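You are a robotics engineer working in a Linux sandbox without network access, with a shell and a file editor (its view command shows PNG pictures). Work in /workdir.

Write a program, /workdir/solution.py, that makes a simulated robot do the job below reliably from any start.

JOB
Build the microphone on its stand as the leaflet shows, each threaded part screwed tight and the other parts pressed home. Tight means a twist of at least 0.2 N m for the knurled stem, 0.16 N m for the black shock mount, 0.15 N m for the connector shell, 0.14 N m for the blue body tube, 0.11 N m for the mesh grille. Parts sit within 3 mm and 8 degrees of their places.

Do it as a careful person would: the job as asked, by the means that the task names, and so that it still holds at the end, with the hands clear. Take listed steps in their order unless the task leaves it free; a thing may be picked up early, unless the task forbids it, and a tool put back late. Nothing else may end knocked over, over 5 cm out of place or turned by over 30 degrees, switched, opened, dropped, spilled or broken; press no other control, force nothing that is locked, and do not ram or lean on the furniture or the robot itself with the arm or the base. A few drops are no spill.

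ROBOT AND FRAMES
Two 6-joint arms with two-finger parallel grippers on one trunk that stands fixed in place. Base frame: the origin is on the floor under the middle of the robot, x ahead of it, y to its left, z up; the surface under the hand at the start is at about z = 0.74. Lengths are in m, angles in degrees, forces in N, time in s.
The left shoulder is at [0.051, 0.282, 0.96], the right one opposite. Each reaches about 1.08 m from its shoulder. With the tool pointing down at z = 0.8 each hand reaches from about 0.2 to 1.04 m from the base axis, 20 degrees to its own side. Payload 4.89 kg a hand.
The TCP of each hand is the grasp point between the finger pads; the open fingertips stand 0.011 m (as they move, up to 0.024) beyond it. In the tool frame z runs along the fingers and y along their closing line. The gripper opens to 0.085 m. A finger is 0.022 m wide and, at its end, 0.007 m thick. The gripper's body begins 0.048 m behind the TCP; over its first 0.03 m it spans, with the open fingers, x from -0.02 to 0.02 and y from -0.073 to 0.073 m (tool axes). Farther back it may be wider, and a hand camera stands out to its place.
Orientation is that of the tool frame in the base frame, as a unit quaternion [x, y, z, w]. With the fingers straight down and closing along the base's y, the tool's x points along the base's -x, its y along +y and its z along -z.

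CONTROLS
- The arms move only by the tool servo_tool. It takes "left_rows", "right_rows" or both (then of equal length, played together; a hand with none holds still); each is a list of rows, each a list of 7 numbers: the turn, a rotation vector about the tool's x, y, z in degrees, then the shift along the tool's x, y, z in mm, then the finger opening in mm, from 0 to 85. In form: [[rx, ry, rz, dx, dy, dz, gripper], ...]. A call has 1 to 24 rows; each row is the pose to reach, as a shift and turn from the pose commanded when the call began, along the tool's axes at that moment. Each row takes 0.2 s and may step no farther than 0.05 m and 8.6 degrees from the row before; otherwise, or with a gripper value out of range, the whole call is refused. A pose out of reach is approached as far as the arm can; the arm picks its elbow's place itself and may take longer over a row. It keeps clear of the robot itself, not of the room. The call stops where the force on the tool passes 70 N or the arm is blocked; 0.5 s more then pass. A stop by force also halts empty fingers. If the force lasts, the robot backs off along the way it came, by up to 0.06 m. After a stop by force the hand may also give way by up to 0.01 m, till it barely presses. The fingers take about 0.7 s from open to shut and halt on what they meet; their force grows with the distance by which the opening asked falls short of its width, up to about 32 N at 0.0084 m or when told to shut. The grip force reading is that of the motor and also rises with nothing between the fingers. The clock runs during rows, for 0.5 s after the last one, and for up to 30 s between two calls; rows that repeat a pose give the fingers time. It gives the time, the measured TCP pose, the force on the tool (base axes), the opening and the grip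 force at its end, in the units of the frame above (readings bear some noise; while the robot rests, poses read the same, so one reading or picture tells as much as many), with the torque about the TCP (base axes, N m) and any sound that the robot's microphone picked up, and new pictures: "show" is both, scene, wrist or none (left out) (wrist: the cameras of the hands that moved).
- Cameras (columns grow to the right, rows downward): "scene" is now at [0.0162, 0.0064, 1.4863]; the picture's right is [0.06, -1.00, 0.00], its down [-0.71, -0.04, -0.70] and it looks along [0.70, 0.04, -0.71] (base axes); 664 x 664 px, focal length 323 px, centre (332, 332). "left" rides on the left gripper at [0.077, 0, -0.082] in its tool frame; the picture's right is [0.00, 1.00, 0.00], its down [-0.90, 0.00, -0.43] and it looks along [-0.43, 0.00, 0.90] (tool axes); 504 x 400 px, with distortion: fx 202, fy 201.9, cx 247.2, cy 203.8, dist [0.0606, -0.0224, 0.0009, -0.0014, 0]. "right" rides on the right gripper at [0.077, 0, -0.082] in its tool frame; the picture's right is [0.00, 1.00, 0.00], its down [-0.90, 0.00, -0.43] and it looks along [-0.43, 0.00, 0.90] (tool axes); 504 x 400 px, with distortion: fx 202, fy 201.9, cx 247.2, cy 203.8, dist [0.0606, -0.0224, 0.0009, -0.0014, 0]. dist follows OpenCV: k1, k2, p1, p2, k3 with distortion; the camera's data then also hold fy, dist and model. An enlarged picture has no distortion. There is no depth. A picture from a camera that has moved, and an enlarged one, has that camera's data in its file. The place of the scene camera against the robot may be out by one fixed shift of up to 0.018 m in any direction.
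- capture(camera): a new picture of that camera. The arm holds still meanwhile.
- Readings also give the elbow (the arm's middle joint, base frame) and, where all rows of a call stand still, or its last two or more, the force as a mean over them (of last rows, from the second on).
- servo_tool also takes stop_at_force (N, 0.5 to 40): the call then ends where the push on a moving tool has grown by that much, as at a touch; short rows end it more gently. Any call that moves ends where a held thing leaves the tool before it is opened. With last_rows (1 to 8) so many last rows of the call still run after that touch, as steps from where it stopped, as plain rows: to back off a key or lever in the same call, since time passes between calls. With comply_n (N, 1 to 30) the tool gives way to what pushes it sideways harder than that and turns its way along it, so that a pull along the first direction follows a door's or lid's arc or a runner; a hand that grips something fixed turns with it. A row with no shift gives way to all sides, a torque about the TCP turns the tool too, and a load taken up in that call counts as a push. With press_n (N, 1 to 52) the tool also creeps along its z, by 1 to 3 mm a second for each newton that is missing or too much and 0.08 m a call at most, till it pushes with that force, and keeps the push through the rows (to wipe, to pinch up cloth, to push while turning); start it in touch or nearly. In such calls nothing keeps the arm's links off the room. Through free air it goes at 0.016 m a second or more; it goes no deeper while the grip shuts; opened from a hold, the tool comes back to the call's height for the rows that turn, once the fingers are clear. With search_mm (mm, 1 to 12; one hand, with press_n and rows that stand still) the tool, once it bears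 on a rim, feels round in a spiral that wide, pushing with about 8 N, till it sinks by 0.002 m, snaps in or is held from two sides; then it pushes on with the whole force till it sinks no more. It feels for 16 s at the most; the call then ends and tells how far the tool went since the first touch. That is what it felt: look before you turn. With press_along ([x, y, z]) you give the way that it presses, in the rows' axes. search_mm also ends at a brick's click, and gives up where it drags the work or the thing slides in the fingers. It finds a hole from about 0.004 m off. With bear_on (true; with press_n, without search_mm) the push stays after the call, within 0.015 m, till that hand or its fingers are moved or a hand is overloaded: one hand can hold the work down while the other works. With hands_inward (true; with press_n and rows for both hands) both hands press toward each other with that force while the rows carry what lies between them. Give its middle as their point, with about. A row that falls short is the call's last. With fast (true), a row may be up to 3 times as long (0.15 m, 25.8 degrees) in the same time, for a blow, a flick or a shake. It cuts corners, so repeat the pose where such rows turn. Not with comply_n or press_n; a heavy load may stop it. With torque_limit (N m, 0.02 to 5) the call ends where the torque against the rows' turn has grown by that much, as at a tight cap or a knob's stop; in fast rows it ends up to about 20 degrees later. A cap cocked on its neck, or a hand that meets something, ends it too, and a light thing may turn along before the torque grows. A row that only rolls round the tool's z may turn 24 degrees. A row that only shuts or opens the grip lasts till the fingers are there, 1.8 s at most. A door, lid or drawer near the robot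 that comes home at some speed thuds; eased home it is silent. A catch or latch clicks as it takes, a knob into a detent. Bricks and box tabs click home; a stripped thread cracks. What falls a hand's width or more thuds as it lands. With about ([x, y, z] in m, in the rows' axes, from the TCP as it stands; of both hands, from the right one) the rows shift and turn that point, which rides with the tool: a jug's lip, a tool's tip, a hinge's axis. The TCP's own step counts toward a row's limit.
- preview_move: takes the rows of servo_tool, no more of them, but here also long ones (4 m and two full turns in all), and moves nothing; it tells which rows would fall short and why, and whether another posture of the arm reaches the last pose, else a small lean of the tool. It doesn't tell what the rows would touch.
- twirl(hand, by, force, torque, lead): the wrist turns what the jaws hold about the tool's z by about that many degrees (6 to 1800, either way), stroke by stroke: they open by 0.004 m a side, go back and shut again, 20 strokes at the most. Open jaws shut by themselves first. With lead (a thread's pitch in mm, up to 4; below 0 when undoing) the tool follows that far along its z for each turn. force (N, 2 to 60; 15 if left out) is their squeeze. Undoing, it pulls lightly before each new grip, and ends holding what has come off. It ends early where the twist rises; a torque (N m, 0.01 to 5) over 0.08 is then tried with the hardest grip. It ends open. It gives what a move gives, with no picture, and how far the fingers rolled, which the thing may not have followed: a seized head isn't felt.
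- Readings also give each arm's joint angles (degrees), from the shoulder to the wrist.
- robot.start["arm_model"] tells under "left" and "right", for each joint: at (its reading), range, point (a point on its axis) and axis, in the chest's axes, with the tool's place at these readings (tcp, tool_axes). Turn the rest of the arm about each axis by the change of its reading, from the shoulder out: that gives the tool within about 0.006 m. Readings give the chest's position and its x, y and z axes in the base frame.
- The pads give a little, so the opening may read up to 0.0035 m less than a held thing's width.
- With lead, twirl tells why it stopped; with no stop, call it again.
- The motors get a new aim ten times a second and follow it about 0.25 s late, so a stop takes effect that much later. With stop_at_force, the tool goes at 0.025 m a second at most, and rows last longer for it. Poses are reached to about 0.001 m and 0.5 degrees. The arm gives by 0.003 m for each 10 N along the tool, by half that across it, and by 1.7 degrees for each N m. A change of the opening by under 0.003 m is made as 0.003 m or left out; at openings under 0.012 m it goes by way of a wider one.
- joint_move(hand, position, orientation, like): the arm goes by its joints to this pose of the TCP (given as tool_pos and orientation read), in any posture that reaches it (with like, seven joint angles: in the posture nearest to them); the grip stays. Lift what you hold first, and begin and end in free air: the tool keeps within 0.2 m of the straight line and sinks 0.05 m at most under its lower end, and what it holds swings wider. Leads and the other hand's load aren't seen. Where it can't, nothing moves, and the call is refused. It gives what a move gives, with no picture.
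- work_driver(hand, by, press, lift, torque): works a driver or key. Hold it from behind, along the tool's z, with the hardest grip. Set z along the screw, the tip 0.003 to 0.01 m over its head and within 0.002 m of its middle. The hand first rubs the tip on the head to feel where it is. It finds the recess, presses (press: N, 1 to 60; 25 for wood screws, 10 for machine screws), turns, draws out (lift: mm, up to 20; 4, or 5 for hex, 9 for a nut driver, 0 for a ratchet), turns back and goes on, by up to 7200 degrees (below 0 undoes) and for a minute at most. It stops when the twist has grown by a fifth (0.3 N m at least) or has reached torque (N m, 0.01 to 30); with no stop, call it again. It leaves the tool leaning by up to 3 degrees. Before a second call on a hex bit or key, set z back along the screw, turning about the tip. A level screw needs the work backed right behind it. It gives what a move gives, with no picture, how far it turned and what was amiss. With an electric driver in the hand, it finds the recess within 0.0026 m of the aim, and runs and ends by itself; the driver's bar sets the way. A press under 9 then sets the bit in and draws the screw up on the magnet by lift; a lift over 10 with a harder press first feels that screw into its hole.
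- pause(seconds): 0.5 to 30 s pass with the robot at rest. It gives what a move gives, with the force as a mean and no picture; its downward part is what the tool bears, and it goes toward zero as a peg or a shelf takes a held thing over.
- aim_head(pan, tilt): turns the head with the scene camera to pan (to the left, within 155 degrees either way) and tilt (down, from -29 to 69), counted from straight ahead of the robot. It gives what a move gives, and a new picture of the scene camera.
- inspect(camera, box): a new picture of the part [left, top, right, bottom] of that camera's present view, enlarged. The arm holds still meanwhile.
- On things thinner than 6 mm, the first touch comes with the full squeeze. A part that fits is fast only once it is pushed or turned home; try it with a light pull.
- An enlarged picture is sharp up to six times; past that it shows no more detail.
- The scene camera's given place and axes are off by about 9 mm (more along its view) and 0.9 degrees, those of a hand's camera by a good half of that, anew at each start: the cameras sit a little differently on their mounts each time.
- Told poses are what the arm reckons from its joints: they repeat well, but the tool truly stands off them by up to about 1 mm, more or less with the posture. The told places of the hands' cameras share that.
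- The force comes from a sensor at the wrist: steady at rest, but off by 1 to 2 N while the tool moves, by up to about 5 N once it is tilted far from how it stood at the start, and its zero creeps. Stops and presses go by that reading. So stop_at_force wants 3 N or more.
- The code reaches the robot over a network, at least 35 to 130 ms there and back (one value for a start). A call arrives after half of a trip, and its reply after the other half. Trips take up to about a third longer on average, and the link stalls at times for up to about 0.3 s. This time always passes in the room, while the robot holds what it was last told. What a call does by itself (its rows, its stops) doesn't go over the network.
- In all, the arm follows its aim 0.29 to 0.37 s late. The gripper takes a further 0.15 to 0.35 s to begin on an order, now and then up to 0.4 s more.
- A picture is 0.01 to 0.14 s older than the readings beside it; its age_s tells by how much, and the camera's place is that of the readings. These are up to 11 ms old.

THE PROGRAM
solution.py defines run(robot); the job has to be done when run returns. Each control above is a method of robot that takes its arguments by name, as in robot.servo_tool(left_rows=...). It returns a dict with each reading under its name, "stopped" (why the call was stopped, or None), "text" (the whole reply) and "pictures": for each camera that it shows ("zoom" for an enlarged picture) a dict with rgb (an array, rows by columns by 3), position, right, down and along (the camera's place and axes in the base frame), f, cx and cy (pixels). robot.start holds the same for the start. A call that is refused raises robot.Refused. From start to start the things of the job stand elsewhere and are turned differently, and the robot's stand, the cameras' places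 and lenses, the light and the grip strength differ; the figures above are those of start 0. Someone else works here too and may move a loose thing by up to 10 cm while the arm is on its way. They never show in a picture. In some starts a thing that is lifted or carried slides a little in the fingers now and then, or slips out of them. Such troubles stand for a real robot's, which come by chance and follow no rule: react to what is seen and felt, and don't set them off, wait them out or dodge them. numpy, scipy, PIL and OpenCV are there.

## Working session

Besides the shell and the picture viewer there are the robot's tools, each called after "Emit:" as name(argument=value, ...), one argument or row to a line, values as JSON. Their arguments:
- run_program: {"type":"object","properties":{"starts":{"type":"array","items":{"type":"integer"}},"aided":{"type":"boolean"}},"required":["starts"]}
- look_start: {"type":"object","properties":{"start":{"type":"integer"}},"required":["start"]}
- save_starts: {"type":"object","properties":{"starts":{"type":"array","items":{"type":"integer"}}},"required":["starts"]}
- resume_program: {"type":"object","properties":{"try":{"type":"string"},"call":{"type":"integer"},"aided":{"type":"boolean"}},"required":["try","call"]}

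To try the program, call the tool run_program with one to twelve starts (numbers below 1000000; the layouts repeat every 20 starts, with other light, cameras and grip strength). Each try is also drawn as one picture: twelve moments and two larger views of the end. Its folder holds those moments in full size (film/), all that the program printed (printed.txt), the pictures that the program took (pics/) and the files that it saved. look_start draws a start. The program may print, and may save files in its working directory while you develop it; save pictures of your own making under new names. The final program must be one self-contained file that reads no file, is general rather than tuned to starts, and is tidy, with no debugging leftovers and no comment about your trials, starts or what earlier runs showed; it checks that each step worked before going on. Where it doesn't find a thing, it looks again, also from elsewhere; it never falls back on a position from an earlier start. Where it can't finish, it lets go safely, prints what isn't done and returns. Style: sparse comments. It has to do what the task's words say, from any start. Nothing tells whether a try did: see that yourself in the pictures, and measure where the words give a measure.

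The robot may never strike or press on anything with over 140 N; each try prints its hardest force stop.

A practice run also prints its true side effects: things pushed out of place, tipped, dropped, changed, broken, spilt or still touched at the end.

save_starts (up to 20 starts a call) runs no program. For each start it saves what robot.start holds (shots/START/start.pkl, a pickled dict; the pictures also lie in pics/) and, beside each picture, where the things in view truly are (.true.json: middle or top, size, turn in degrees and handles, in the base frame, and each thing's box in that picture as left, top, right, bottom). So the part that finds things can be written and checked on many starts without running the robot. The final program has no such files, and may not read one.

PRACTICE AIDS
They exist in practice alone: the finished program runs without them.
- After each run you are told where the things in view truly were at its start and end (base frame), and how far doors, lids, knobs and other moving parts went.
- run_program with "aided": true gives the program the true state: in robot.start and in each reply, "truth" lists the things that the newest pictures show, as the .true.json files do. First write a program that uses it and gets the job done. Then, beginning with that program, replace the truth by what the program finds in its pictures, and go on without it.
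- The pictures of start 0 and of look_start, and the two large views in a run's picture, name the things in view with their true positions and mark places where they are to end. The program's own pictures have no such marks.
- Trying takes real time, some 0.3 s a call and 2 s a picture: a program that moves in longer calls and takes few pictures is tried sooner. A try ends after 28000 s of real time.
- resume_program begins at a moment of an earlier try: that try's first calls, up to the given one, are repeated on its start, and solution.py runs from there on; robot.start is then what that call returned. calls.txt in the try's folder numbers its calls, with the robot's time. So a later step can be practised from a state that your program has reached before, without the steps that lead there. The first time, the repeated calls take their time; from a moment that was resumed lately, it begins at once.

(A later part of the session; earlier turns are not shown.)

```bash
cd /workdir; cat src/a_geom.py src/b_arm.py src/c_motion.py
```

```text
"""Builds the studio microphone on its stand, step by step as its leaflet shows."""
import cv2
import numpy as np
from scipy import ndimage
from scipy.spatial.transform import Rotation

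MM = 0.001
EX, EY, EZ = np.eye(3)
DOWN = np.diag([-1.0, 1.0, -1.0])


class Trouble(Exception):
    """A step went wrong and may be tried again."""


# ---------------------------------------------------------------- geometry

def unit(v):
    v = np.asarray(v, float)
    return v / np.maximum(np.linalg.norm(v, axis=-1, keepdims=True), 1e-12)


def norm(v):
    return np.linalg.norm(v, axis=-1)


def turn(axis, degrees):
    return Rotation.from_rotvec(np.multiply.outer(np.radians(degrees), axis)).as_matrix()


def rotvec(R):
    return Rotation.from_matrix(R).as_rotvec(degrees=True)


def wrap(degrees, period=360.0):
    return (degrees + period / 2) % period - period / 2


def heading(v):
    return np.degrees(np.arctan2(v[..., 1], v[..., 0]))


def angle_between(a, b):
    return np.degrees(np.arccos(np.clip(np.sum(unit(a) * unit(b), axis=-1), -1, 1)))


def pose(p=(0, 0, 0), R=np.eye(3)):
    p, R = np.asarray(p, float), np.asarray(R, float)
    T = np.zeros(np.broadcast_shapes(p.shape[:-1], R.shape[:-2]) + (4, 4))
    T[..., :3, :3], T[..., :3, 3], T[..., 3, 3] = R, p, 1
    return T


def pos(T):
    return T[..., :3, 3]


def rot(T):
    return T[..., :3, :3]


def axis_of(T, i=2):
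    return T[..., :3, i]


def inv(T):
    Rt = np.swapaxes(rot(T), -1, -2)
    return pose(-(Rt @ pos(T)[..., None])[..., 0], Rt)


def apply(T, points):
    return points @ np.swapaxes(rot(T), -1, -2) + pos(T)[..., None, :]


def shifted(T, by):
    return pose(pos(T) + by, rot(T))


def twist(x):
    """The pose for a shift x[:3] and a rotation vector x[3:], in radians."""
    return pose(x[:3], Rotation.from_rotvec(x[3:]).as_matrix())


def swing(a, b):
    """The least rotation that takes direction a to direction b."""
    n = np.cross(a, b)
    if norm(n) < 1e-9:
        n = np.cross(a, EX if abs(unit(a)[0]) < 0.9 else EY)
    return turn(unit(n), angle_between(a, b))


def between(A, B, n):
    """n poses on the straight way from A to B, the last one being B."""
    s = np.arange(1, n + 1)[:, None] / n
    w = np.radians(rotvec(rot(A).T @ rot(B)))
    return pose(pos(A) + s * (pos(B) - pos(A)), rot(A) @ Rotation.from_rotvec(s * w).as_matrix())


def gap(A, B):
    """Distance and angle between poses."""
    trace = np.sum(rot(A) * rot(B), axis=(-1, -2))
    return norm(pos(A) - pos(B)), np.degrees(np.arccos(np.clip((trace - 1) / 2, -1, 1)))


class Solid:
    """An obstacle: a box (three half sizes) or a cylinder along its z (radius, half height)."""

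    def __init__(self, T, half):
        self.T, self.half = T, np.asarray(half, float)

    def distance(self, points):
        q = np.abs((points - pos(self.T)) @ rot(self.T))
        if len(self.half) == 2:
            q = np.stack([np.hypot(q[..., 0], q[..., 1]), q[..., 2]], axis=-1)
        q = q - self.half
        return norm(np.maximum(q, 0)) + np.minimum(q.max(axis=-1), 0)

    def at(self, T):
        return Solid(T @ self.T, self.half)
from a_geom import *
# ---------------------------------------------------------------- the robot's body

CAMERA = pose([0.077, 0, -0.082], turn(EY, -25.45) @ turn(EZ, 90))


def fingertip(opening):
    """How far the fingertips stand beyond the TCP."""
    return np.sqrt(0.057 ** 2 - (opening / 2 - 0.0058) ** 2) - 0.0327


def ball_row(a, b, radius, count):
    return [(*(np.array(a) + s * np.subtract(b, a)), radius) for s in np.linspace(0, 1, count)]


def finger_balls(opening):
    half, tip, balls = opening / 2 / MM, fingertip(opening) / MM, []
    for side in (-1, 1):
        for x in (-7.5, 0, 7.5):
            balls += ball_row((x, side * (half + 3.7), tip - 3.7), (x, side * (half + 3.7), tip - 34), 3.7, 6)
        for x in (-3.5, 3.5):
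            balls += ball_row((x, side * (half + 9), tip - 11), (x, side * (half + 9), tip - 34), 5, 4)
    return np.array(balls) * MM


def hand_balls(opening):
    half, tip, balls = opening / 2 / MM, fingertip(opening) / MM, []
    for side in (-1, 1):
        for x in (-7, 7):
            balls += ball_row((x, side * (half + 8), tip - 45), (x, side * (half + 22), tip - 51), 10, 2)
            balls += ball_row((x, side * (half + 22), tip - 51), (x, side * 61, -80), 11, 4)[1:]
        for x in (-10, 10):
            balls += ball_row((x, side * (half + 7), tip - 48), (x, side * 14, -78), 10, 4)
        balls += ball_row((0, side * 12, -68), (0, side * 22, -88), 22, 2)
    balls += ball_row((0, 0, -128), (0, 0, -190), 43, 4)
    balls += [(82, 0, -101, 26), (55, 0, -113, 14), (-42, 0, -97, 22), (-42, 0, -112, 22)]
    return np.array(balls) * MM


class Chain:
    """Kinematics of one arm with its elbow up; the right arm is the mirror image of the left."""

    def __init__(self, model, chest):
        point, axis = np.array(model["point"]), np.array(model["axis"])
        self.mirror = np.array([1, np.sign(point[0, 1]), 1])
        self.base = (point[0] + chest) * self.mirror
        self.limits = np.delete(np.array(model["range"]), 2, axis=0)
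        across = axis[1]
        flat = lambda v: norm(v - across * (v @ across))
        self.upper, self.fore = flat(point[3] - point[1]), flat(point[4] - point[3])
        self.offset = abs((point[5] - point[0]) @ across)
        self.link = abs((point[6] - point[5]) @ axis[5])
        self.tool = abs((np.array(model["tcp"]) - point[5]) @ axis[6])

    def inverse(self, T):
        """Joint angles for poses, and how far they stay from limits and singularities, in degrees."""
        x, z = axis_of(T, 0) * self.mirror, axis_of(T) * self.mirror
        w = pos(T) * self.mirror - self.tool * z - self.base
        r = np.maximum(norm(w[..., :2]), self.offset + 1e-6)
        pan = np.arctan2(w[..., 1], w[..., 0]) + np.arcsin(self.offset / r)
        e, n = self._plane(pan)
        dip = np.arctan2(-np.sum(z * e, -1), -z[..., 2])
        link = e * np.cos(dip)[..., None] - EZ * np.sin(dip)[..., None]
        w = w - self.link * link
        out, up = np.sum(w * e, -1), w[..., 2]
        bend = (out ** 2 + up ** 2 - self.upper ** 2 - self.fore ** 2) / (2 * self.upper * self.fore)
        elbow = np.arccos(np.clip(bend, -1, 1))
        lift = np.arctan2(out, up) - np.arctan2(self.fore * np.sin(elbow), self.upper + self.fore * np.cos(elbow))
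        q = np.degrees(np.stack([
            -pan, lift, elbow, lift + elbow - dip, np.arccos(np.clip(-np.sum(z * n, -1), -1, 1)),
            np.arctan2(np.sum(x * np.cross(z, link), -1), -np.sum(x * link, -1))], axis=-1))
        slack = np.minimum(q - self.limits[:, 0], self.limits[:, 1] - q).min(axis=-1)
        for room in (q[..., 2] - 12, 152 - q[..., 2], q[..., 4] - 10, 145 - q[..., 4], (r - 0.2) * 500):
            slack = np.minimum(slack, room)
        return q, slack

    @staticmethod
    def _plane(pan):
        c, s, o = np.cos(pan), np.sin(pan), np.zeros_like(pan)
        return np.stack([c, s, o], -1), np.stack([-s, c, o], -1)

    def _joints(self, q):
        a = np.radians(q)[..., None]
        e, n = self._plane(-a[..., 0, 0])
        lift, fore = a[..., 1, :], a[..., 1, :] + a[..., 2, :]
        dip = fore - a[..., 3, :]
        elbow = self.base + self.upper * (e * np.sin(lift) + EZ * np.cos(lift))
        wrist = elbow + self.fore * (e * np.sin(fore) + EZ * np.cos(fore))
        link = e * np.cos(dip) - EZ * np.sin(dip)
        z = -(e * np.sin(dip) + EZ * np.cos(dip)) * np.sin(a[..., 4, :]) - n * np.cos(a[..., 4, :])
        x = -link * np.cos(a[..., 5, :]) + np.cross(z, link) * np.sin(a[..., 5, :])
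        return n, elbow, wrist, link, z, x

    def forward(self, q):
        n, _, wrist, link, z, x = self._joints(q)
        p = wrist - self.offset * n + self.link * link + self.tool * z
        x, z = x * self.mirror, z * self.mirror
        return pose(p * self.mirror, np.stack([x, np.cross(z, x), z], axis=-1))

    def balls(self, q):
        """Centres and radii of balls that cover the arm's links."""
        n, elbow, wrist, link, z, _ = self._joints(q)
        corner = wrist - self.offset * n
        head = corner + self.link * link
        rods = [(self.base - 0.138 * n, elbow - 0.138 * n, 0.07, 7), (elbow - 0.16 * n, elbow, 0.07, 3),
                (elbow, wrist, 0.052, 11), (wrist + 0.025 * n, corner, 0.054, 5),
                (corner - 0.025 * link, head, 0.052, 4), (head - 0.025 * z, head + 0.04 * z, 0.052, 3)]
        centres = [a + s * (b - a) for a, b, _, count in rods for s in np.linspace(0, 1, count)]
        return np.stack(centres, axis=-2) * self.mirror, np.repeat([r[2] for r in rods], [r[3] for r in rods])
from b_arm import *
# ---------------------------------------------------------------- moving the hands

SKIN = 3 * MM


class Hand:
    """One arm: its readings, the pose last commanded, and moves that keep clear of the room."""

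    def __init__(self, robot, name, world):
        self.robot, self.name, self.world = robot, name, world
        self.chain = Chain(robot.start["arm_model"][name], np.array(robot.start["chest position"]))
        self.side = self.chain.mirror[1]
        self.reply = robot.start
        self.aim = self.pose
        self.opening = min(self.width, 0.085)
        self.load = np.zeros((0, 4))
        self.mount = np.eye(4)
        self.other = None

    def read(self, key):
        return np.array(self.reply[f"{self.name}_{key}"])

    @property
    def pose(self):
        return pose(self.read("tool_pos"), Rotation.from_quat(self.read("orientation")).as_matrix())

    @property
    def width(self):
        return float(self.read("width"))

    @property
    def force(self):
        return self.read("force")

    def clearance(self, T, opening=None, load=None, ignore=()):
        """The least distance to anything for each pose; below zero where a pose can't be taken."""
        opening = self.opening if opening is None else opening
        load = self.load if load is None else load
        q, slack = self.chain.inverse(T)
        room = np.minimum(slack, 10) * 0.01
        ok = np.flatnonzero(room > 0)
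        body = hand_balls(opening)
        small = np.vstack([finger_balls(opening), load])
        solids = self.world.solids(ignore)
        for balls, margin in ((body, 3 * MM), (None, 12 * MM), (small, 0)):
            if balls is None:
                centres, radii = self.chain.balls(q[ok])
            else:
                centres, radii = apply(T[ok], balls[:, :3]), balls[:, 3]
            room[ok] = np.minimum(room[ok], self._room(centres, radii + margin, solids))
            ok = ok[room[ok] > -0.01]
        return room

    def _room(self, centres, radii, solids):
        room = (centres[..., 2] - radii - self.world.ground(centres)).min(axis=-1, initial=1)
        if not len(room):
            return room
        low, high = centres.min(axis=1) - radii.max(), centres.max(axis=1) + radii.max()
        for solid in solids:
            away = norm(np.maximum(0, np.maximum(low - pos(solid.T), pos(solid.T) - high)))
            near = np.flatnonzero(away < norm(solid.half) + 0.04)
            room[near] = np.minimum(room[near], (solid.distance(centres[near]) - radii - SKIN).min(axis=-1))
        for *centre, radius in self.other.outline():
            near = np.flatnonzero(norm(np.maximum(0, np.maximum(low - centre, centre - high))) < radius + 0.04)
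            room[near] = np.minimum(room[near], (norm(centres[near] - centre) - radii - radius - 0.01).min(axis=-1))
        return np.minimum(room, 0.04)

    def outline(self):
        """Balls that cover this arm as it stands."""
        centres, radii = self.chain.balls(self.chain.inverse(self.aim)[0])
        hand = np.array([(0, 0, 0, 30), (0, 40, -5, 28), (0, -40, -5, 28), (0, 45, -60, 42), (0, -45, -60, 42),
                         (0, 0, -105, 62), (0, 0, -170, 48), (82, 0, -101, 28)]) * MM
        hand = np.vstack([hand, self.load])
        return np.column_stack([np.vstack([centres, apply(self.aim, hand[:, :3])]), np.append(radii, hand[:, 3])])

    def _arc(self, A, B):
        """Poses on the straight way in joint space."""
        qa, qb = self.chain.inverse(A)[0], self.chain.inverse(B)[0]
        n = int(max(np.abs(qb - qa).max() / 2.5, gap(A, B)[0] / 0.01)) + 1
        path = self.chain.forward(qa + (qb - qa) * np.arange(1, n + 1)[:, None] / n)
        path[-1] = B
        return path

    @staticmethod
    def _line(A, B):
        distance, angle = gap(A, B)
        return between(A, B, int(max(distance / 0.01, angle / 2.5)) + 1)

    def _smooth(self, path):
        q = self.chain.inverse(path)[0]
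        return np.abs(np.diff(q, axis=0)).max(initial=0) < 25

    def _routes(self, A, B):
        yield [self._line(A, B)]
        yield [self._arc(A, B)]
        top = max(pos(A)[2], pos(B)[2])
        backs = [[T] + [T @ pose([0, 0, -d]) for d in (0.05, 0.12)] for T in (A, B)]
        for rise in (0.0, 0.03, 0.07, 0.12, 0.2, 0.3):
            for i, j in ((0, 0), (1, 1), (2, 0), (0, 2), (2, 2)):
                a, b = backs[0][i], backs[1][j]
                a2, b2 = (shifted(T, EZ * max(0, top + rise - pos(T)[2])) for T in (a, b))
                out, back = [self._line(A, a), self._line(a, a2)], [self._line(b2, b), self._line(b, B)]
                if i == 0:
                    yield out + [self._line(a2, b2)] + back
                yield out + [self._arc(a2, b2)] + back
        rng = np.random.default_rng(0)
        for _ in range(250):
            a, b = (shifted(T, rng.normal(0, 0.05, 3) + EZ * rng.uniform(0.02, 0.25)) for T in (A, B))
            via = pose((pos(a) + pos(b)) / 2 + rng.normal(0, 0.08, 3) + EZ * 0.08, turn(EZ, rng.uniform(-90, 90)) @ DOWN)
            yield [self._line(A, a), self._arc(a, via), self._arc(via, b), self._line(b, B)]

    def route(self, B, ignore=()):
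        """Legs of a free way to B, or None."""
        A = self.aim
        ends = self.clearance(np.stack([A, B]), ignore=ignore)
        for legs in self._routes(A, B):
            path = np.concatenate(legs)
            wanted = np.full(len(path), 0.012)
            for T, room in zip((A, B), ends):
                distance, angle = gap(path, T)
                wanted = np.minimum(wanted, room - 1.5 * MM + 0.1 * (distance + angle * MM))
            if self._smooth(np.concatenate([[A], path])) and all(
                    np.all(self.clearance(path[k], ignore=ignore) >= wanted[k])
                    for k in (slice(None, None, 6), slice(None))):
                return legs
        return None

    def travel(self, T, ignore=()):
        legs = self.route(T, ignore)
        if legs is None:
            raise Trouble(f"the {self.name} hand has no free way")
        stride = 3 if len(self.load) else 4
        path = [P for leg in legs for P in leg[::-1][::stride][::-1]]
        self.follow(path)

    def follow(self, path):
        """Plays poses in free air, cut into steps that the controller accepts."""
        steps, last = [], self.aim
        for T in path:
            distance, angle = gap(last, T)
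            if distance > 1e-5 or angle > 0.01:
                steps += list(between(last, T, int(max(distance / 0.045, angle / 8.2)) + 1))
            last = T
        while steps:
            count = min(len(steps), 20)
            self.servo(steps[:count])
            steps = steps[count:]
            if self.reply["stopped"]:
                self.rest()
                self.aim = self.pose
                raise Trouble(f"the {self.name} hand {self.reply_stop}")

    def servo(self, poses, **options):
        local = inv(self.aim) @ np.array(poses)
        rows = np.column_stack([rotvec(rot(local)), pos(local) / MM, np.full(len(local), self.opening / MM)])
        self.reply = self.robot.servo_tool(**{f"{self.name}_rows": rows.tolist()}, **options)
        self.reply_stop = self.reply["stopped"]
        self.aim = self.pose if self.reply_stop or options else poses[-1]
        return self.reply_stop

    def rest(self, seconds=0.5):
        self.reply = self.robot.pause(seconds=seconds)

    def line(self, T, step=0.02):
        self.follow(between(self.aim, T, int(gap(self.aim, T)[0] / step) + 1))

    def settle(self, T):
        """Goes straight to a pose in free air, and takes out the drift between command and reading."""
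        self.line(T, 0.01)
        self.rest()
        error = pos(self.pose) - pos(T)
        self.aim = pose(pos(T) + error * (0.5 if norm(error) < MM else 1), rot(self.pose))
        self.servo([T])

    def touch(self, way, step=0.3 * MM, force=3.0):
        """Shifts by a vector until the tool touches something, and tells whether it did."""
        start, left = self.aim, norm(way)
        while left > 1e-6:
            part = min(left, 24 * step)
            goal = shifted(self.aim, unit(way) * part)
            if self.servo(between(self.aim, goal, int(np.ceil(part / step - 1e-6))), stop_at_force=force):
                if "commanded pose now lies on the row" in self.reply_stop:
                    self.aim = shifted(start, unit(way) * ((pos(self.pose) - pos(start)) @ unit(way)))
                return True
            self.aim, left = goal, left - part
        return False

    def grip(self, opening):
        self.opening = float(np.clip(opening, 0, 0.085))
        self.servo([self.aim])
```

```bash
cd /workdir; cat dev/exp.py dev/collect.py dev/mont.py dev/pr.sh
```

```text
import sys,time,pickle; sys.path.insert(0,'/workdir/src')
from c_motion import *
np.set_printoptions(precision=4,suppress=True,linewidth=200)
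KEYS=dict(foot='foot',damper='damper',stem='stem',mount='mount',shell='shell',transformer='transformer',pcb='circuit',tube='tube',deck='deck',capsule='gold',grille='grille',pop='pop',board='work board',leaflet='leaflet')
def truth(r):
    return {k:t for k,v in KEYS.items() for t in r['truth'] if v in t['name']}
class TW:
    def __init__(s,robot): s.t=truth(robot.start)
    def ground(s,c): return 0.752
    def solids(s,ignore=()):
        out=[Solid(pose([-0.05,0,0.4]),[.27,.6,.4]),Solid(pose([-0.08,0,1.2]),[.12,.4])]
        for k,t in s.t.items():
            if k in ignore or k=='board': continue
            c=np.array(t['centre']); z=np.array(t['size']); R=turn(EZ,t['yaw'])
            if k=='pop': out+=[Solid(pose(c,R),[.012,.125]),Solid(pose(c+[0,0,.08],R@turn(EX,90)),[.045,.008])]
            elif k=='leaflet': out+=[Solid(pose(c,R@turn(EX,-36)),[.21,.012,.165])]
            elif k=='foot': out+=[Solid(pose(c-[0,0,.01]),[.082,.01]),Solid(pose(c),[.005,.021]),Solid(pose(c+R@[0,-.065,0],R),[.014,.009,.017])]
            elif t['tilt']<20: out+=[Solid(pose(c),[z[0]/2,z[2]/2])]
            else: out+=[Solid(pose(c),[np.hypot(z[0],z[2])/2,z[1]/2])]
        return out
def setup(robot):
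    W=TW(robot); L=Hand(robot,'left',W); R=Hand(robot,'right',W); L.other=R; R.other=L
    return W,L,R
def park(h): h.travel(pose([0.36,0.62*h.side,1.12],DOWN))
def log(s,tag=''):
    r=s.reply; h=s.name
    extra=[l[:260] for l in r['text'].split('\n') if not (l.startswith(('left_','right_','chest','head','t:')) or 'joints allow' in l)]
    print(f"{tag} t={r['t']} p={r[h+'_tool_pos']} F={r[h+'_force']} T={r[h+'_wrist_torque']} w={r[h+'_width']} f={r[h+'_finger_force']} j6={r[h+'_joint angles'][6]}",extra or '')
def tr(robot,W,*keys):
    d={}
    for c in ('scene','left','right'):
        d.update(truth(robot.capture(camera=c)))
        if all(k in d for k in keys): break
    W.t.update(d)
    for k in keys:
        t=d.get(k); print('   truth',k,t and (t['centre'],t['yaw'],t['tilt'],t['foot_top_z']))
    return d
def zoom(h,P,rad):
    q=apply(inv(h.pose@CAMERA),np.array([P]))[0]
    x,y=q[:2]/q[2]; r2=x*x+y*y; k=1+.0606*r2-.0224*r2*r2
    u=247.2+202*x*k; v=203.8+202*y*k; w=202*rad/q[2]
    return h.robot.inspect(camera=h.name,box=[int(x) for x in (max(0,u-w*1.26),max(0,v-w),min(504,u+w*1.26),min(400,v+w))])
def view(h,P,dist,az,elev,rolls=(0,180,90,-90),offs=(0,-15,-25)):
    d=-(turn(EZ,az)@turn(EY,-elev)@EX); c=[];cost=[]
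    for roll in rolls:
      for off in offs:
        x=unit(np.cross(d,EZ)); R=np.stack([-x,np.cross(d,-x),d],1)@turn(EZ,roll)@turn(EX,off)
        c.append(pose(np.array(P)-d*dist,R)@inv(CAMERA)); cost.append(abs(roll)*.01+abs(off)*.02)
    c=np.array(c); room=h.clearance(c)
    for i in np.argsort(cost):
        if room[i]>0.008 and h.route(c[i]) is not None:
            h.travel(c[i]); h.rest(); return True
    return False
def top_grasps(P,h,width,yaws=np.arange(-180,180,15.)):
    """tool poses with fingertips at height h of the part"""
    return P@pose([0,0,h+fingertip(width)],turn(EZ,yaws)@DOWN)
def choose(h,cands,opening,ignore,back=0.05,cost=None):
    room=np.minimum(h.clearance(cands,opening,ignore=ignore),h.clearance(cands@pose([0,0,-back]),opening,ignore=ignore))
    q=h.chain.inverse(cands)[0]
    c=np.abs(q[:,5])*1e-5-np.minimum(room,0.01)+(0 if cost is None else cost)
    i=np.argmin(c); print('  room',room[i]); assert room[i]>-0.005; return cands[i]
def pick(h,G,width,k,squeeze=0.009,extra=0.012):
    h.grip(width+extra); h.travel(G@pose([0,0,-0.05])); h.settle(G); h.grip(width-squeeze); log(h,'grip '+k)
    h.world.t.pop(k,None); h.line(shifted(h.aim,EZ*0.04))
def touch(h,T,f=4,step=0.002):
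    n=min(24,int(gap(h.aim,T)[0]/step)+1)
    return h.servo(between(h.aim,T,n),stop_at_force=f)
def stand_up(h,k,centre,head,width,length,hg,spot,d=0.006):
    a=turn(EZ,head)@EX; y=np.cross(EZ,a); P=pose(np.array(centre)-a*length/2,np.stack([np.cross(y,a),y,a],1))
    best=None
    for t in (45,55,35,62,28,20,10,0):
        for s in (1,-1):
            z=-EZ*np.cos(np.radians(t))-a*np.sin(np.radians(t))
            G=pose(pos(P)+a*hg-z*(fingertip(width)-d),np.stack([np.cross(s*y,z),s*y,z],1))
            r1=min(h.clearance(np.stack([G,G@pose([0,0,-.05])]),width+.012,ignore=(k,)))
            U=np.concatenate([pose(sp,turn(EZ,np.arange(-180,180,15.)))@inv(P)@G for sp in np.reshape(spot,(-1,3))])
            r2=h.clearance(U,width+.012,ignore=(k,))-1e-6*np.abs(h.chain.inverse(U)[0][:,5]-h.chain.inverse(G)[0][5]); i=np.argmax(r2)
            if best is None or min(r1,r2[i],0.001)>best[0]: best=(min(r1,r2[i],0.001),G,U[i],t,s)
    print("stand",best[0],best[3:]); assert best[0]>-.005; _,G,U=best[:3]
    pick(h,G,width,k); h.load=np.array([[*pos(inv(G)@P@pose([0,0,length/2])),np.hypot(width,length)/2]])
    h.travel(shifted(U,EZ*0.04)); h.line(shifted(U,EZ*.006)); touch(h,shifted(U,-EZ*.004),step=.001); log(h,'set down')
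    h.grip(width+.012); h.load=np.zeros((0,4)); h.line(h.aim@pose([0,0,-.05]))
def twist_probe(h,width,degs,step):
    h.grip(width-0.009); h.rest(); print('   tz0',h.read('wrist_torque')[2]); T=h.aim; out=[]
    for a in np.arange(step,degs+step/2,step):
        h.servo([T@pose(R=turn(EZ,a))]); h.rest(); out.append((float(a),float(h.read('wrist_torque')[2])))
    print('   probe',out); h.grip(width+.01)
def put(robot,h,k,F,hg,width,z_over,z_low,open_extra=0.012,off=(0,0,0),squeeze=0.009,yaws=np.arange(-180,180,15.)):
    W=h.world; d=tr(robot,W,k); c=np.array(W.t[k]['centre']); c[2]=.752
    G=choose(h,top_grasps(pose(c),hg,width,yaws),width+open_extra,(k,)); pick(h,G,width,k,squeeze,open_extra); tr(robot,W,k); W.t.pop(k,None)
    X=shifted(G,F-c+off); h.travel(shifted(X,EZ*(z_over+.03))); h.settle(shifted(X,EZ*z_over)); tr(robot,W,k); print('CALL',robot._n)
    touch(h,shifted(X,EZ*z_low),step=.001); log(h,'touch'); tr(robot,W,k)
def screw(robot,h,k,torque,lead=1.5,n=5):
    for i in range(n):
        h.reply=robot.twirl(hand=h.name,by=720,force=20,torque=torque,lead=lead); log(h,'twirl'); tr(robot,h.world,k,'foot'); h.aim=h.pose; h.opening=h.width
        if 'stopped:' in h.reply['text']: break
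def resume(robot,start):
    robot.start['truth']=robot.capture(camera='scene')['truth']
    s=pickle.load(open(f'/workdir/shots/{start}/start.pkl','rb'))
    if 'arm_model' not in robot.start: print('no arm model at resume'); robot.start['arm_model']=s['arm_model']
    W,L,R=setup(robot)
    for h in (L,R):
        if h.read('finger_force')>5: h.opening=max(0,h.width-h.read('finger_force')/32*.0084)
    return W,L,R
def scan(h,X,dirs,offs,depth,f=3):
    for d in dirs:
        out=[]
        for o in offs:
            T=shifted(X,d*o*MM); h.settle(T); p0=pos(h.pose)
            st=h.servo(between(h.aim,shifted(T,-EZ*depth),int(min(24,depth/0.0003))),stop_at_force=f); h.rest()
            p=pos(h.pose); out.append(f"{o:+.2f}: dxy=({(p[0]-pos(X)[0])/MM:+.1f},{(p[1]-pos(X)[1])/MM:+.1f}) dz={(p[2]-pos(X)[2])/MM:.1f} F={h.force} {'S' if st else ''}")
            h.aim=h.pose; h.line(shifted(h.aim,EZ*(pos(X)[2]-p[2])))
        print('\n'.join(out)); print()
def stair(robot,h,k,width,limits,sign=1):
    h.grip(width-.012); h.rest(); 
    for lim in limits:
        T=h.aim; j0=h.read('joint angles')[6]
        st=h.servo([T@pose(R=turn(EZ,sign*a)) for a in np.arange(1,25)*1.0],torque_limit=lim); tz=h.read('wrist_torque')[2]
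        t=truth(robot.capture(camera='scene'))
        print(f"lim {lim} stopped={bool(st)} dj={h.read('joint angles')[6]-j0:.1f} tz={tz} yaw={t.get(k,{}).get('yaw')} z={t.get(k,{}).get('foot_top_z')} foot={t['foot']['yaw']} f={h.read('finger_force')}",[l for l in h.reply['text'].split('\n') if 'sound' in l or 'heard' in l])
        h.grip(width+.008); h.aim=h.pose; h.servo([h.aim@pose(R=turn(EZ,-sign*abs(h.read('joint angles')[6]-j0)*s)) for s in (.33,.66,1)]); h.grip(width-.012)
def hop(h,X,sigma=.6,capture=.4,sunk=1.5,depth=4,tries=25):
    g=np.stack(np.meshgrid(*[np.arange(-3,3.01,.1)]*2,indexing='ij'),-1); belief=np.exp(-norm(g)**2/2/sigma**2)
    bias=np.zeros(2); rim=None
    for i in range(tries):
        sc=ndimage.gaussian_filter(belief,3); o=g.reshape(-1,2)[np.argmax(sc)]
        T=shifted(X,np.append(o-bias,1.5)*MM); up=shifted(h.aim,EZ*max(0,pos(T)[2]-pos(h.aim)[2]))
        h.servo([up,shifted(T,np.array([1.5,-1.5,1])*MM),T]); st=h.touch(-EZ*(1.5+depth)*MM); d=(pos(h.pose)-pos(X))/MM
        print('  hop',o.round(1),'landed',d.round(1),'S' if st else '',h.force)
        if d[2]<-sunk: return True
        bias+=(d[:2]-o)/(i+2); belief*=1-.9/(1+np.exp((norm(g-d[:2])-capture)/.05))
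    return False
def presses(robot,h,k,fs,**kw):
    for f in fs:
        h.servo([h.aim]*6,press_n=f,**kw); log(h,f'press{f}'); tr(robot,h.world,k)
def lying(centre,head,length,tilt=90):
    a=turn(EZ,head)@turn(EY,tilt-90)@EX; x=unit(np.cross(EZ,a)); return pose(np.array(centre)-a*length/2,np.stack([x,np.cross(a,x),a],1))
def direct(h,k,P,U,width,hg,d=0.004,ign=(),extra=.012,ts=(45,55,35,62,28)):
    best=None; a=axis_of(P); y=axis_of(P,0); up=axis_of(P,1)*np.sign(axis_of(P,1)[2])
    for t in ts:
        for s in (1,-1):
            z=-up*np.cos(np.radians(t))-a*np.sin(np.radians(t))
            x=np.cross(s*y,z); c=pos(P)+a*hg; c[2]=.753; G=pose(c+x*np.sign(x[2])*.011-z*fingertip(width),np.stack([x,s*y,z],1))
            r1=min(h.clearance(np.stack([G,G@pose([0,0,-.05])]),width+extra,ignore=(k,)))
            X=U@inv(P)@G
            r2=h.clearance(X,width+extra,ignore=(k,)+ign); i=np.argmax(r2)
            if best is None or min(r1,r2[i],-0.001)>best[0]: best=(min(r1,r2[i],-0.001),G,X[i],t,s)
    print('direct',best[0],best[3:]); assert best[0]>-.002; return best[1:3]
def local_down(h): return (rot(h.aim).T@-EZ).tolist()
def relocate(h,k,centre,closings,spot,yaws,tipz=.7535):
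    best=None
    for y,width in closings:
      for s in (1,-1):
        for t in range(-50,51,10):
            z=turn(y,t)@-EZ; c=np.array([*centre[:2],tipz+.011*abs(np.sin(np.radians(t)))])
            G=pose(c-z*fingertip(width),np.stack([np.cross(s*y,z),s*y,z],1))
            r1=min(h.clearance(np.stack([G,G@pose([0,0,-.05]),shifted(G,EZ*.04)]),width+.012,ignore=(k,)))
            M=pose([*spot,0],turn(EZ,np.array(yaws)))@pose([-centre[0],-centre[1],0])
            r2=h.clearance(M@G,width+.012,ignore=(k,)); i=np.argmax(r2)
            sc=min(r1,r2[i],-0.0005)-abs(t)*1e-6
            if best is None or sc>best[0]: best=(sc,G,M[i]@G,width,t,yaws[i])
    print('relocate',best[0],best[3:]); assert best[0]>-0.003
    _,G,U,width=best[:4]; pick(h,G,width,k)
    h.travel(shifted(U,EZ*0.04)); h.line(shifted(U,EZ*.004)); touch(h,shifted(U,-EZ*.002),step=.001); log(h,'set down')
    h.grip(width+.012); h.line(h.aim@pose([0,0,-.05])); return best[5]
import sys,os; sys.path.insert(0,'/workdir/dev')
from exp import *
def run(robot):
    W,L,R=setup(robot); out=[]
    for c in ('left','right'): W.t.update(truth(robot.capture(camera=c)))
    def keep(r,tag,cam,h=None):
        p=dict(r['pictures']['zoom' if 'zoom' in r['pictures'] else cam]); p['png']=cv2.imencode('.png',p.pop('rgb'))[1]
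        out.append(dict(p,tag=tag,cam=cam,tool=h and h.pose,width=h and h.width,truth=truth(r))); W.t.update(truth(r))
    for h in (L,R): h.line(shifted(h.aim,EZ*max(0,1.1-pos(h.aim)[2])))
    park(L); park(R); r=robot.capture(camera='scene'); keep(r,'full','scene'); p=r['pictures']['scene']
    C=pose(p['position'],np.array([p['right'],p['down'],p['along']]).T); b=W.t['board']
    B=pose([*b['centre'][:2],.752],turn(EZ,b['yaw']))
    for x in (-.3,0,.3):
        for y in (-.17,.1):
            q=apply(inv(C)@B,np.array([[x+i*.19,y+j*.17,z] for i in (-1,1) for j in (-1,1) for z in (0,.05)])); uv=q[:,:2]/q[:,2:]*p['f']+[p['cx'],p['cy']]
            c=(uv.min(0)+uv.max(0))/2; w=max(55,np.ptp(uv,axis=0).max()/2)
            keep(robot.inspect(camera='scene',box=np.clip([*(c-w),*(c+w)],0,664).astype(int).tolist()),'tile','scene')
    def over(h,k,height,rolls,rad,off=(0,0)):
        t=W.t[k]; c=np.array(t['centre']); top=t['foot_top_z'][1]
        for y0 in (0,45,-45,90,-90,135,-135,180):
            T=pose([c[0]+off[0],c[1]+off[1],top+height],turn(EZ,y0+np.array(rolls,float))@DOWN)
            q=h.chain.inverse(T)[0]
            if h.clearance(T).min()>.01 and np.abs(np.diff(q[:,5])).max(initial=0)<185:
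                for X in T:
                    try: h.travel(X)
                    except Trouble as e: print(e); return
                    h.rest(); keep(zoom(h,c,rad),k,h.name,h)
                return
        print('no view of',k)
    for h,ks in ((L,'damper stem mount shell transformer'),(R,'pcb tube deck capsule grille')):
        over(h,'foot',.09,(-135,-45,45,135),.1); over(h,'foot',.2,(90,-90),.1,(.04,.05*h.side))
        for k in ks.split():
            if k in W.t: over(h,k,.05,(0,90),max(W.t[k]['size'])/2+.02)
        park(h)
    pickle.dump((out,W.t),open(f"/workdir/data/{os.getcwd().split('start')[-1]}.pkl",'wb'))
import sys,glob
from PIL import Image, ImageDraw
def mont(files,cols,out,size=None,gamma=1.0):
    ims=[Image.open(f).convert('RGB') for f in files]
    w,h=size or (max(i.width for i in ims),max(i.height for i in ims))
    rows=(len(ims)+cols-1)//cols
    W=Image.new('RGB',(cols*w,rows*h))
    for k,(im,f) in enumerate(zip(ims,files)):
        if size:
            s=min(w/im.width,h/im.height); im=im.resize((int(im.width*s),int(im.height*s)),Image.LANCZOS)
        if gamma!=1: im=im.point([int(255*(i/255)**gamma) for i in range(256)]*3)
        ImageDraw.Draw(im).text((2,2),f.split('/')[-1],fill=(255,255,0))
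        W.paste(im,((k%cols)*w,(k//cols)*h))
    W.save(out)
if __name__=='__main__':
    import argparse
    a=argparse.ArgumentParser(); a.add_argument('files',nargs='+'); a.add_argument('-c',type=int,default=3); a.add_argument('-o',default='/tmp/m.png'); a.add_argument('-s',type=int,nargs=2); a.add_argument('-g',type=float,default=1.0)
    a=a.parse_args(); mont(a.files,a.c,a.o,a.s,a.g)
#!/bin/bash
sed 's/the commanded pose[^"]*//; s/the force on the tool changed by as much as was asked/TOUCH/' /workdir/runs/$1*/printed.txt
```

```bash
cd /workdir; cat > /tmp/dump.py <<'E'
import pickle,cv2,sys,numpy as np,os
for s in sys.argv[1:]:
    L,T=pickle.load(open(f'/workdir/data/{s}.pkl','rb'))
    os.makedirs(f'/tmp/d{s}',exist_ok=True)
    for i,p in enumerate(L):
        im=cv2.imdecode(p['png'],1)
        cv2.imwrite(f"/tmp/d{s}/{i:02d}_{p['tag']}_{p['cam']}.png",im[...,::-1])
    print(s,[(i,p['tag'],p['cam'][0],int(p['f'])) for i,p in enumerate(L)])
    if s=='100':
        for k,t in T.items(): print(k,t)
E
python3 /tmp/dump.py 100 102 107; python3 dev/mont.py /tmp/d100/0[1-6]* -c 3 -o /tmp/m1.png
```

```text
100 [(0, 'full', 's', 321), (1, 'tile', 's', 1221), (2, 'tile', 's', 1474), (3, 'tile', 's', 1335), (4, 'tile', 's', 1595), (5, 'tile', 's', 1279), (6, 'tile', 's', 1548), (7, 'foot', 'l', 414), (8, 'foot', 'l', 414), (9, 'foot', 'l', 414), (10, 'foot', 'l', 414), (11, 'foot', 'l', 575), (12, 'foot', 'l', 653), (13, 'damper', 'l', 757), (14, 'damper', 'l', 764), (15, 'stem', 'l', 826), (16, 'stem', 'l', 835), (17, 'mount', 'l', 503), (18, 'mount', 'l', 503), (19, 'shell', 'l', 770), (20, 'shell', 'l', 778), (21, 'transformer', 'l', 881), (22, 'transformer', 'l', 881), (23, 'foot', 'r', 414), (24, 'foot', 'r', 414), (25, 'foot', 'r', 414), (26, 'foot', 'r', 414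), (27, 'foot', 'r', 653), (28, 'foot', 'r', 576), (29, 'pcb', 'r', 704), (30, 'pcb', 'r', 704), (31, 'deck', 'r', 778), (32, 'deck', 'r', 778)]
foot {'name': 'heavy round stand foot', 'centre': [0.625, 0.012, 0.772], 'size': [0.164, 0.164, 0.041], 'yaw': -5.0, 'tilt': 0, 'foot_top_z': [0.752, 0.793]}
damper {'name': 'red rubber damper', 'centre': [0.658, 0.169, 0.757], 'size': [0.042, 0.042, 0.01], 'yaw': -4.0, 'tilt': 0, 'foot_top_z': [0.752, 0.762]}
stem {'name': 'knurled stem', 'centre': [0.477, 0.186, 0.765], 'size': [0.026, 0.026, 0.038], 'yaw': -162.0, 'tilt': 90, 'foot_top_z': [0.752, 0.778]}
mount {'name': 'black shock mount', 'centre': [0.491, 0.304, 0.767], 'size': [0.092, 0.091, 0.031], 'yaw': -135.0, 'tilt': 0, 'foot_top_z': [0.752, 0.783]}
shell {'name': 'connector shell', 'centre': [0.609, 0.305, 0.774], 'size': [0.048, 0.048, 0.044], 'yaw': 60.0, 'tilt': 0, 'foot_top_z': [0.752, 0.796]}
transformer {'name': 'copper output transformer', 'centre': [0.721, 0.213, 0.764], 'size': [0.034, 0.034, 0.025], 'yaw': -10.0, 'tilt': 0, 'foot_top_z': [0.752, 0.777]}
pcb {'name': 'green circuit board', 'centre': [0.451, 0.027, 0.757], 'size': [0.03, 0.011, 0.049], 'yaw': -91.0, 'tilt': 92, 'foot_top_z': [0.751, 0.763]}
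tube {'name': 'blue body tube', 'centre': [0.461, -0.206, 0.776], 'size': [0.048, 0.048, 0.087], 'yaw': 32.0, 'tilt': 90, 'foot_top_z': [0.752, 0.8]}
deck {'name': 'cream capsule deck', 'centre': [0.678, -0.317, 0.766], 'size': [0.044, 0.044, 0.028], 'yaw': -129.0, 'tilt': 0, 'foot_top_z': [0.752, 0.78]}
capsule {'name': 'gold microphone capsule', 'centre': [0.47, -0.3, 0.758], 'size': [0.032, 0.014, 0.042], 'yaw': 160.0, 'tilt': 95, 'foot_top_z': [0.749, 0.767]}
grille {'name': 'mesh grille', 'centre': [0.546, -0.158, 0.777], 'size': [0.051, 0.051, 0.072], 'yaw': 49.0, 'tilt': 91, 'foot_top_z': [0.751, 0.803]}
pop {'name': 'pop screen', 'centre': [0.521, -0.261, 0.878], 'size': [0.088, 0.014, 0.248], 'yaw': -91.0, 'tilt': 0, 'foot_top_z': [0.754, 1.002]}
board {'name': 'microphone work board', 'centre': [0.718, 0.035, 0.754], 'size': [0.8, 0.53, 0.028], 'yaw': -91.0, 'tilt': 0, 'foot_top_z': [0.74, 0.768]}
leaflet {'name': 'microphone leaflet', 'centre': [0.88, 0.031, 0.885], 'size': [0.42, 0.193, 0.265], 'yaw': -91.0, 'tilt': 0, 'foot_top_z': [0.752, 1.017]}
102 [(0, 'full', 's', 304), (1, 'tile', 's', 1118), (2, 'tile', 's', 1377), (3, 'tile', 's', 1249), (4, 'tile', 's', 1511), (5, 'tile', 's', 1205), (6, 'tile', 's', 1467), (7, 'foot', 'l', 412), (8, 'foot', 'l', 414), (9, 'foot', 'l', 414), (10, 'foot', 'l', 414), (11, 'foot', 'l', 575), (12, 'foot', 'l', 653), (13, 'damper', 'l', 757), (14, 'damper', 'l', 757), (15, 'stem', 'l', 835), (16, 'stem', 'l', 835), (17, 'mount', 'l', 506), (18, 'mount', 'l', 503), (19, 'shell', 'l', 778), (20, 'shell', 'l', 770), (21, 'transformer', 'l', 881), (22, 'transformer', 'l', 881), (23, 'foot', 'r', 416), (24, 'foot', 'r', 414), (25, 'foot', 'r', 416), (26, 'foot', 'r', 414), (27, 'foot', 'r', 653), (28, 'foot', 'r', 576), (29,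 'deck', 'r', 778), (30, 'deck', 'r', 778), (31, 'grille', 'r', 627), (32, 'grille', 'r', 622)]
107 [(0, 'full', 's', 269), (1, 'tile', 's', 1075), (2, 'tile', 's', 1294), (3, 'tile', 's', 1116), (4, 'tile', 's', 1342), (5, 'tile', 's', 1050), (6, 'tile', 's', 1284), (7, 'foot', 'l', 414), (8, 'foot', 'l', 414), (9, 'foot', 'l', 414), (10, 'foot', 'l', 416), (11, 'foot', 'l', 579), (12, 'foot', 'l', 648), (13, 'mount', 'l', 503), (14, 'mount', 'l', 503), (15, 'shell', 'l', 770), (16, 'shell', 'l', 778), (17, 'transformer', 'l', 881), (18, 'transformer', 'l', 881), (19, 'foot', 'r', 412), (20, 'foot', 'r', 414), (21, 'foot', 'r', 414), (22, 'foot', 'r', 414), (23, 'foot', 'r', 648), (24, 'foot', 'r', 576), (25, 'tube', 'r', 547), (26, 'tube', 'r', 547), (27, 'deck', 'r', 778), (28, 'deck', 'r', 771), (29, 'grille', 'r', 622), (30, 'grille', 'r', 622)]
```

View /workdir/start0/pics/000_scene.png

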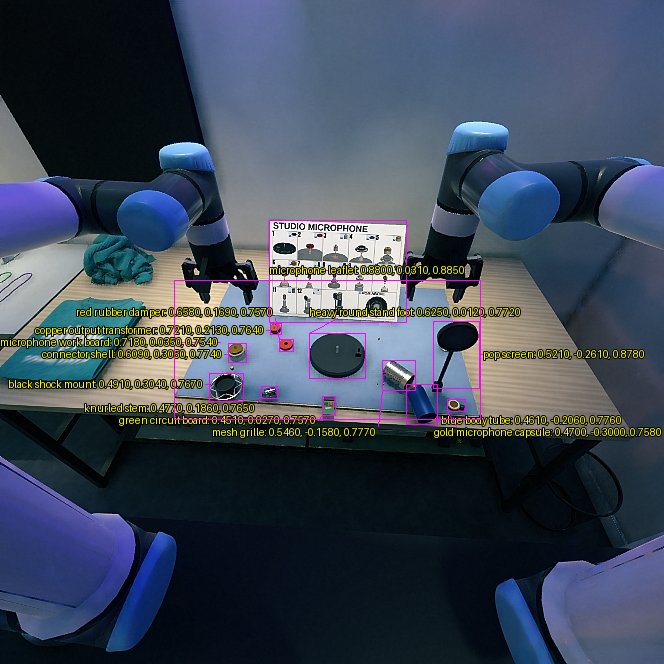

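View /tmp/m1.png

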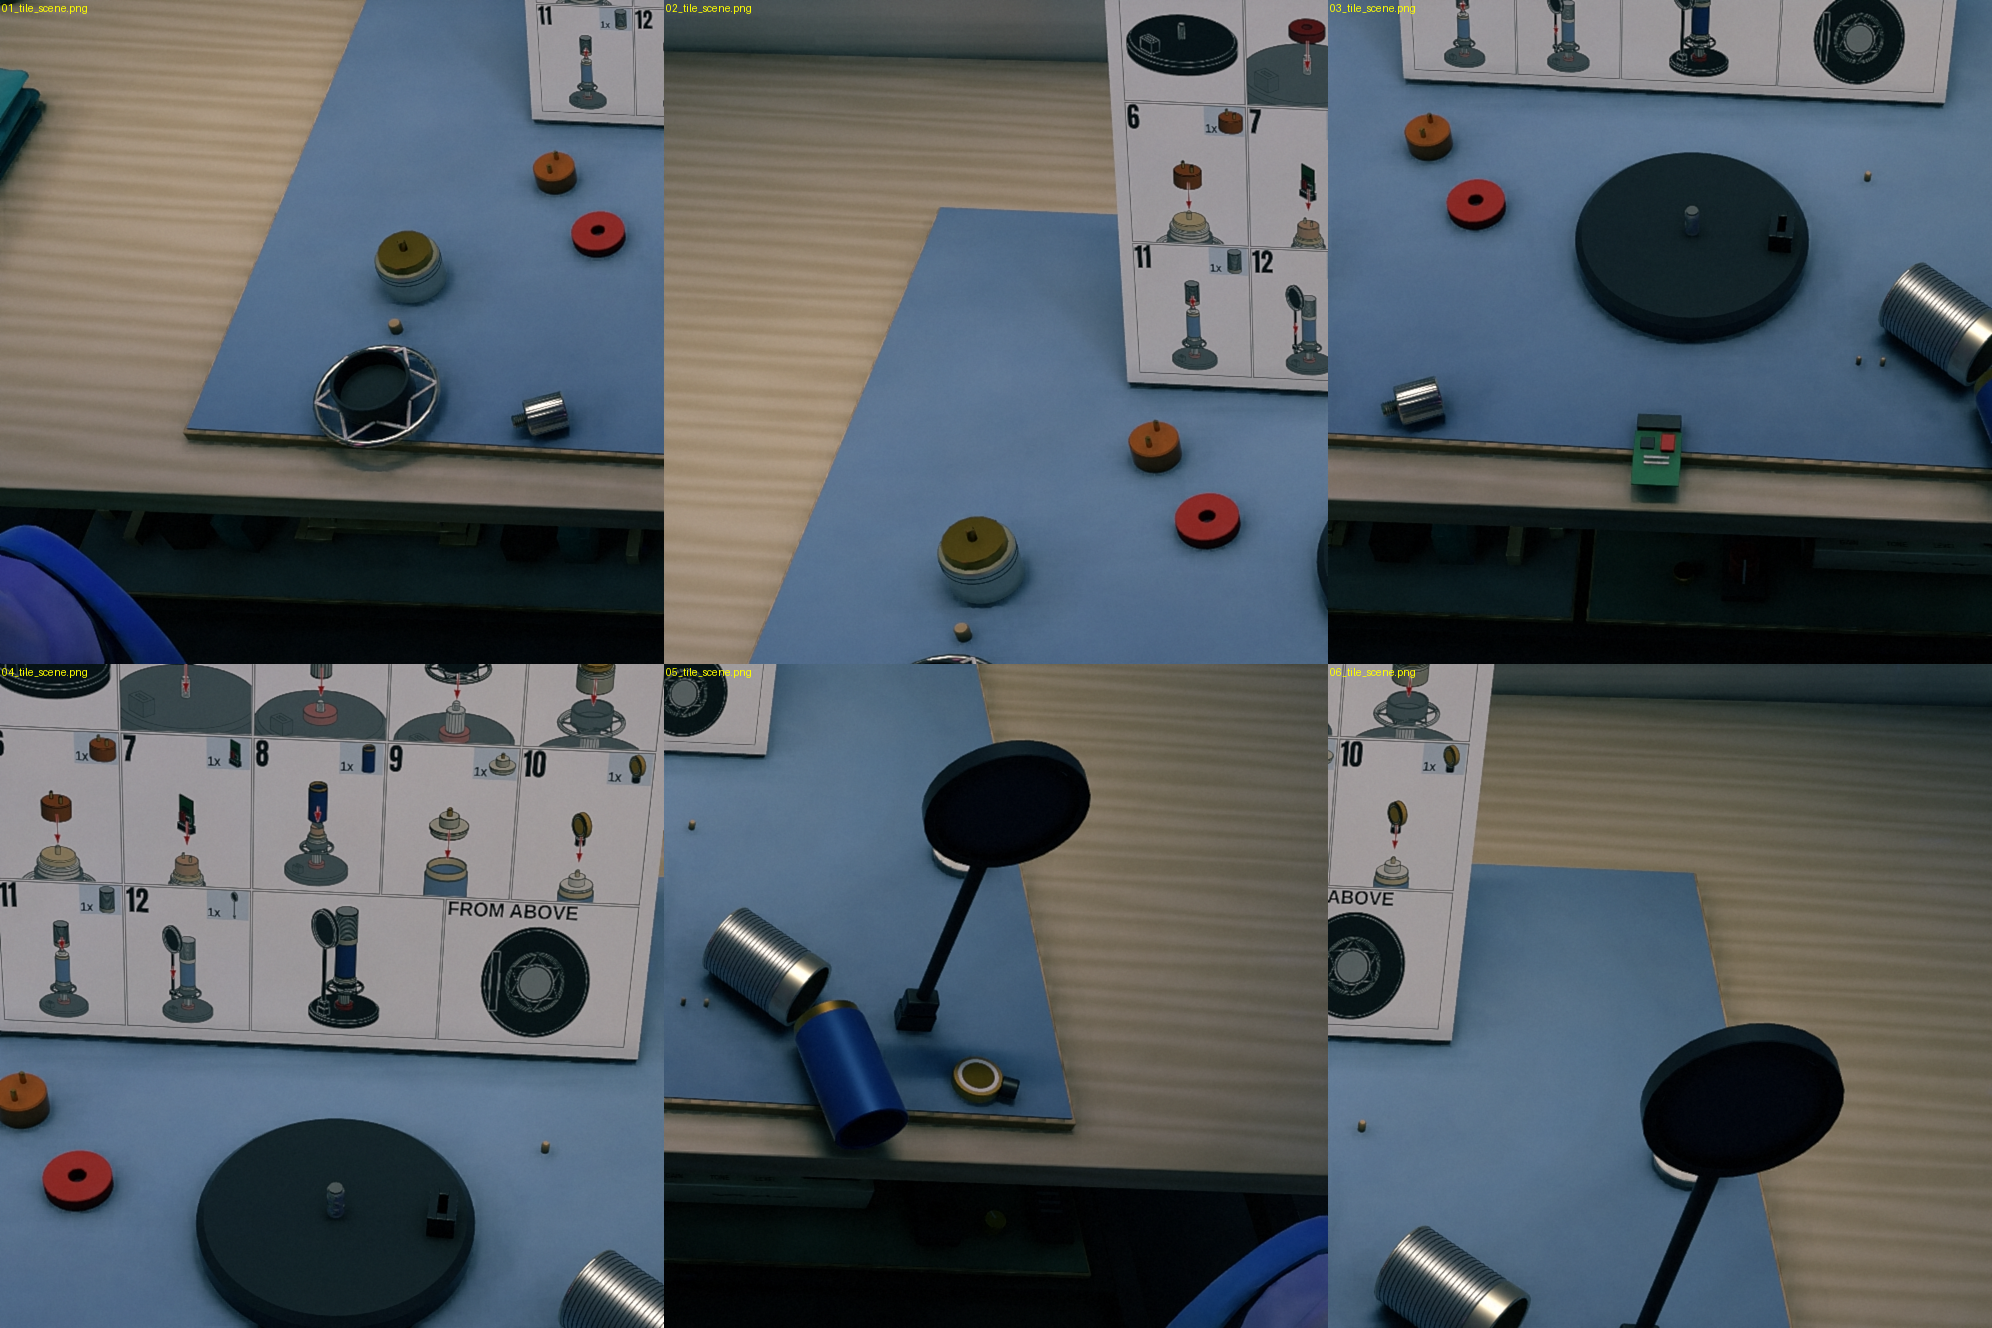

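```bash
cd /workdir; python3 dev/mont.py /tmp/d100/{07,08,11,13,15,17,19,21,29,31}* /tmp/d107/{25,29}* -c 4 -o /tmp/m1.png; ls runs
```

```text
001_start0
003_start0
004_start0
005_start12
006_start18
007_start18
008_start18
009_start18
010_start18
011_start18
012_start18
013_start18
013_start3
014_start18
015_start18
016_start18
017_start18
018_start18
019_start18
020_start18
021_start18
022_start18
023_start18
024_start18
025_start18
026_start18
027_start18
028_start18
029_start18
030_start18
031_start18
032_start18
033_start18
034_start18
035_start18
036_start18
037_start100
037_start102
037_start104
037_start107
```

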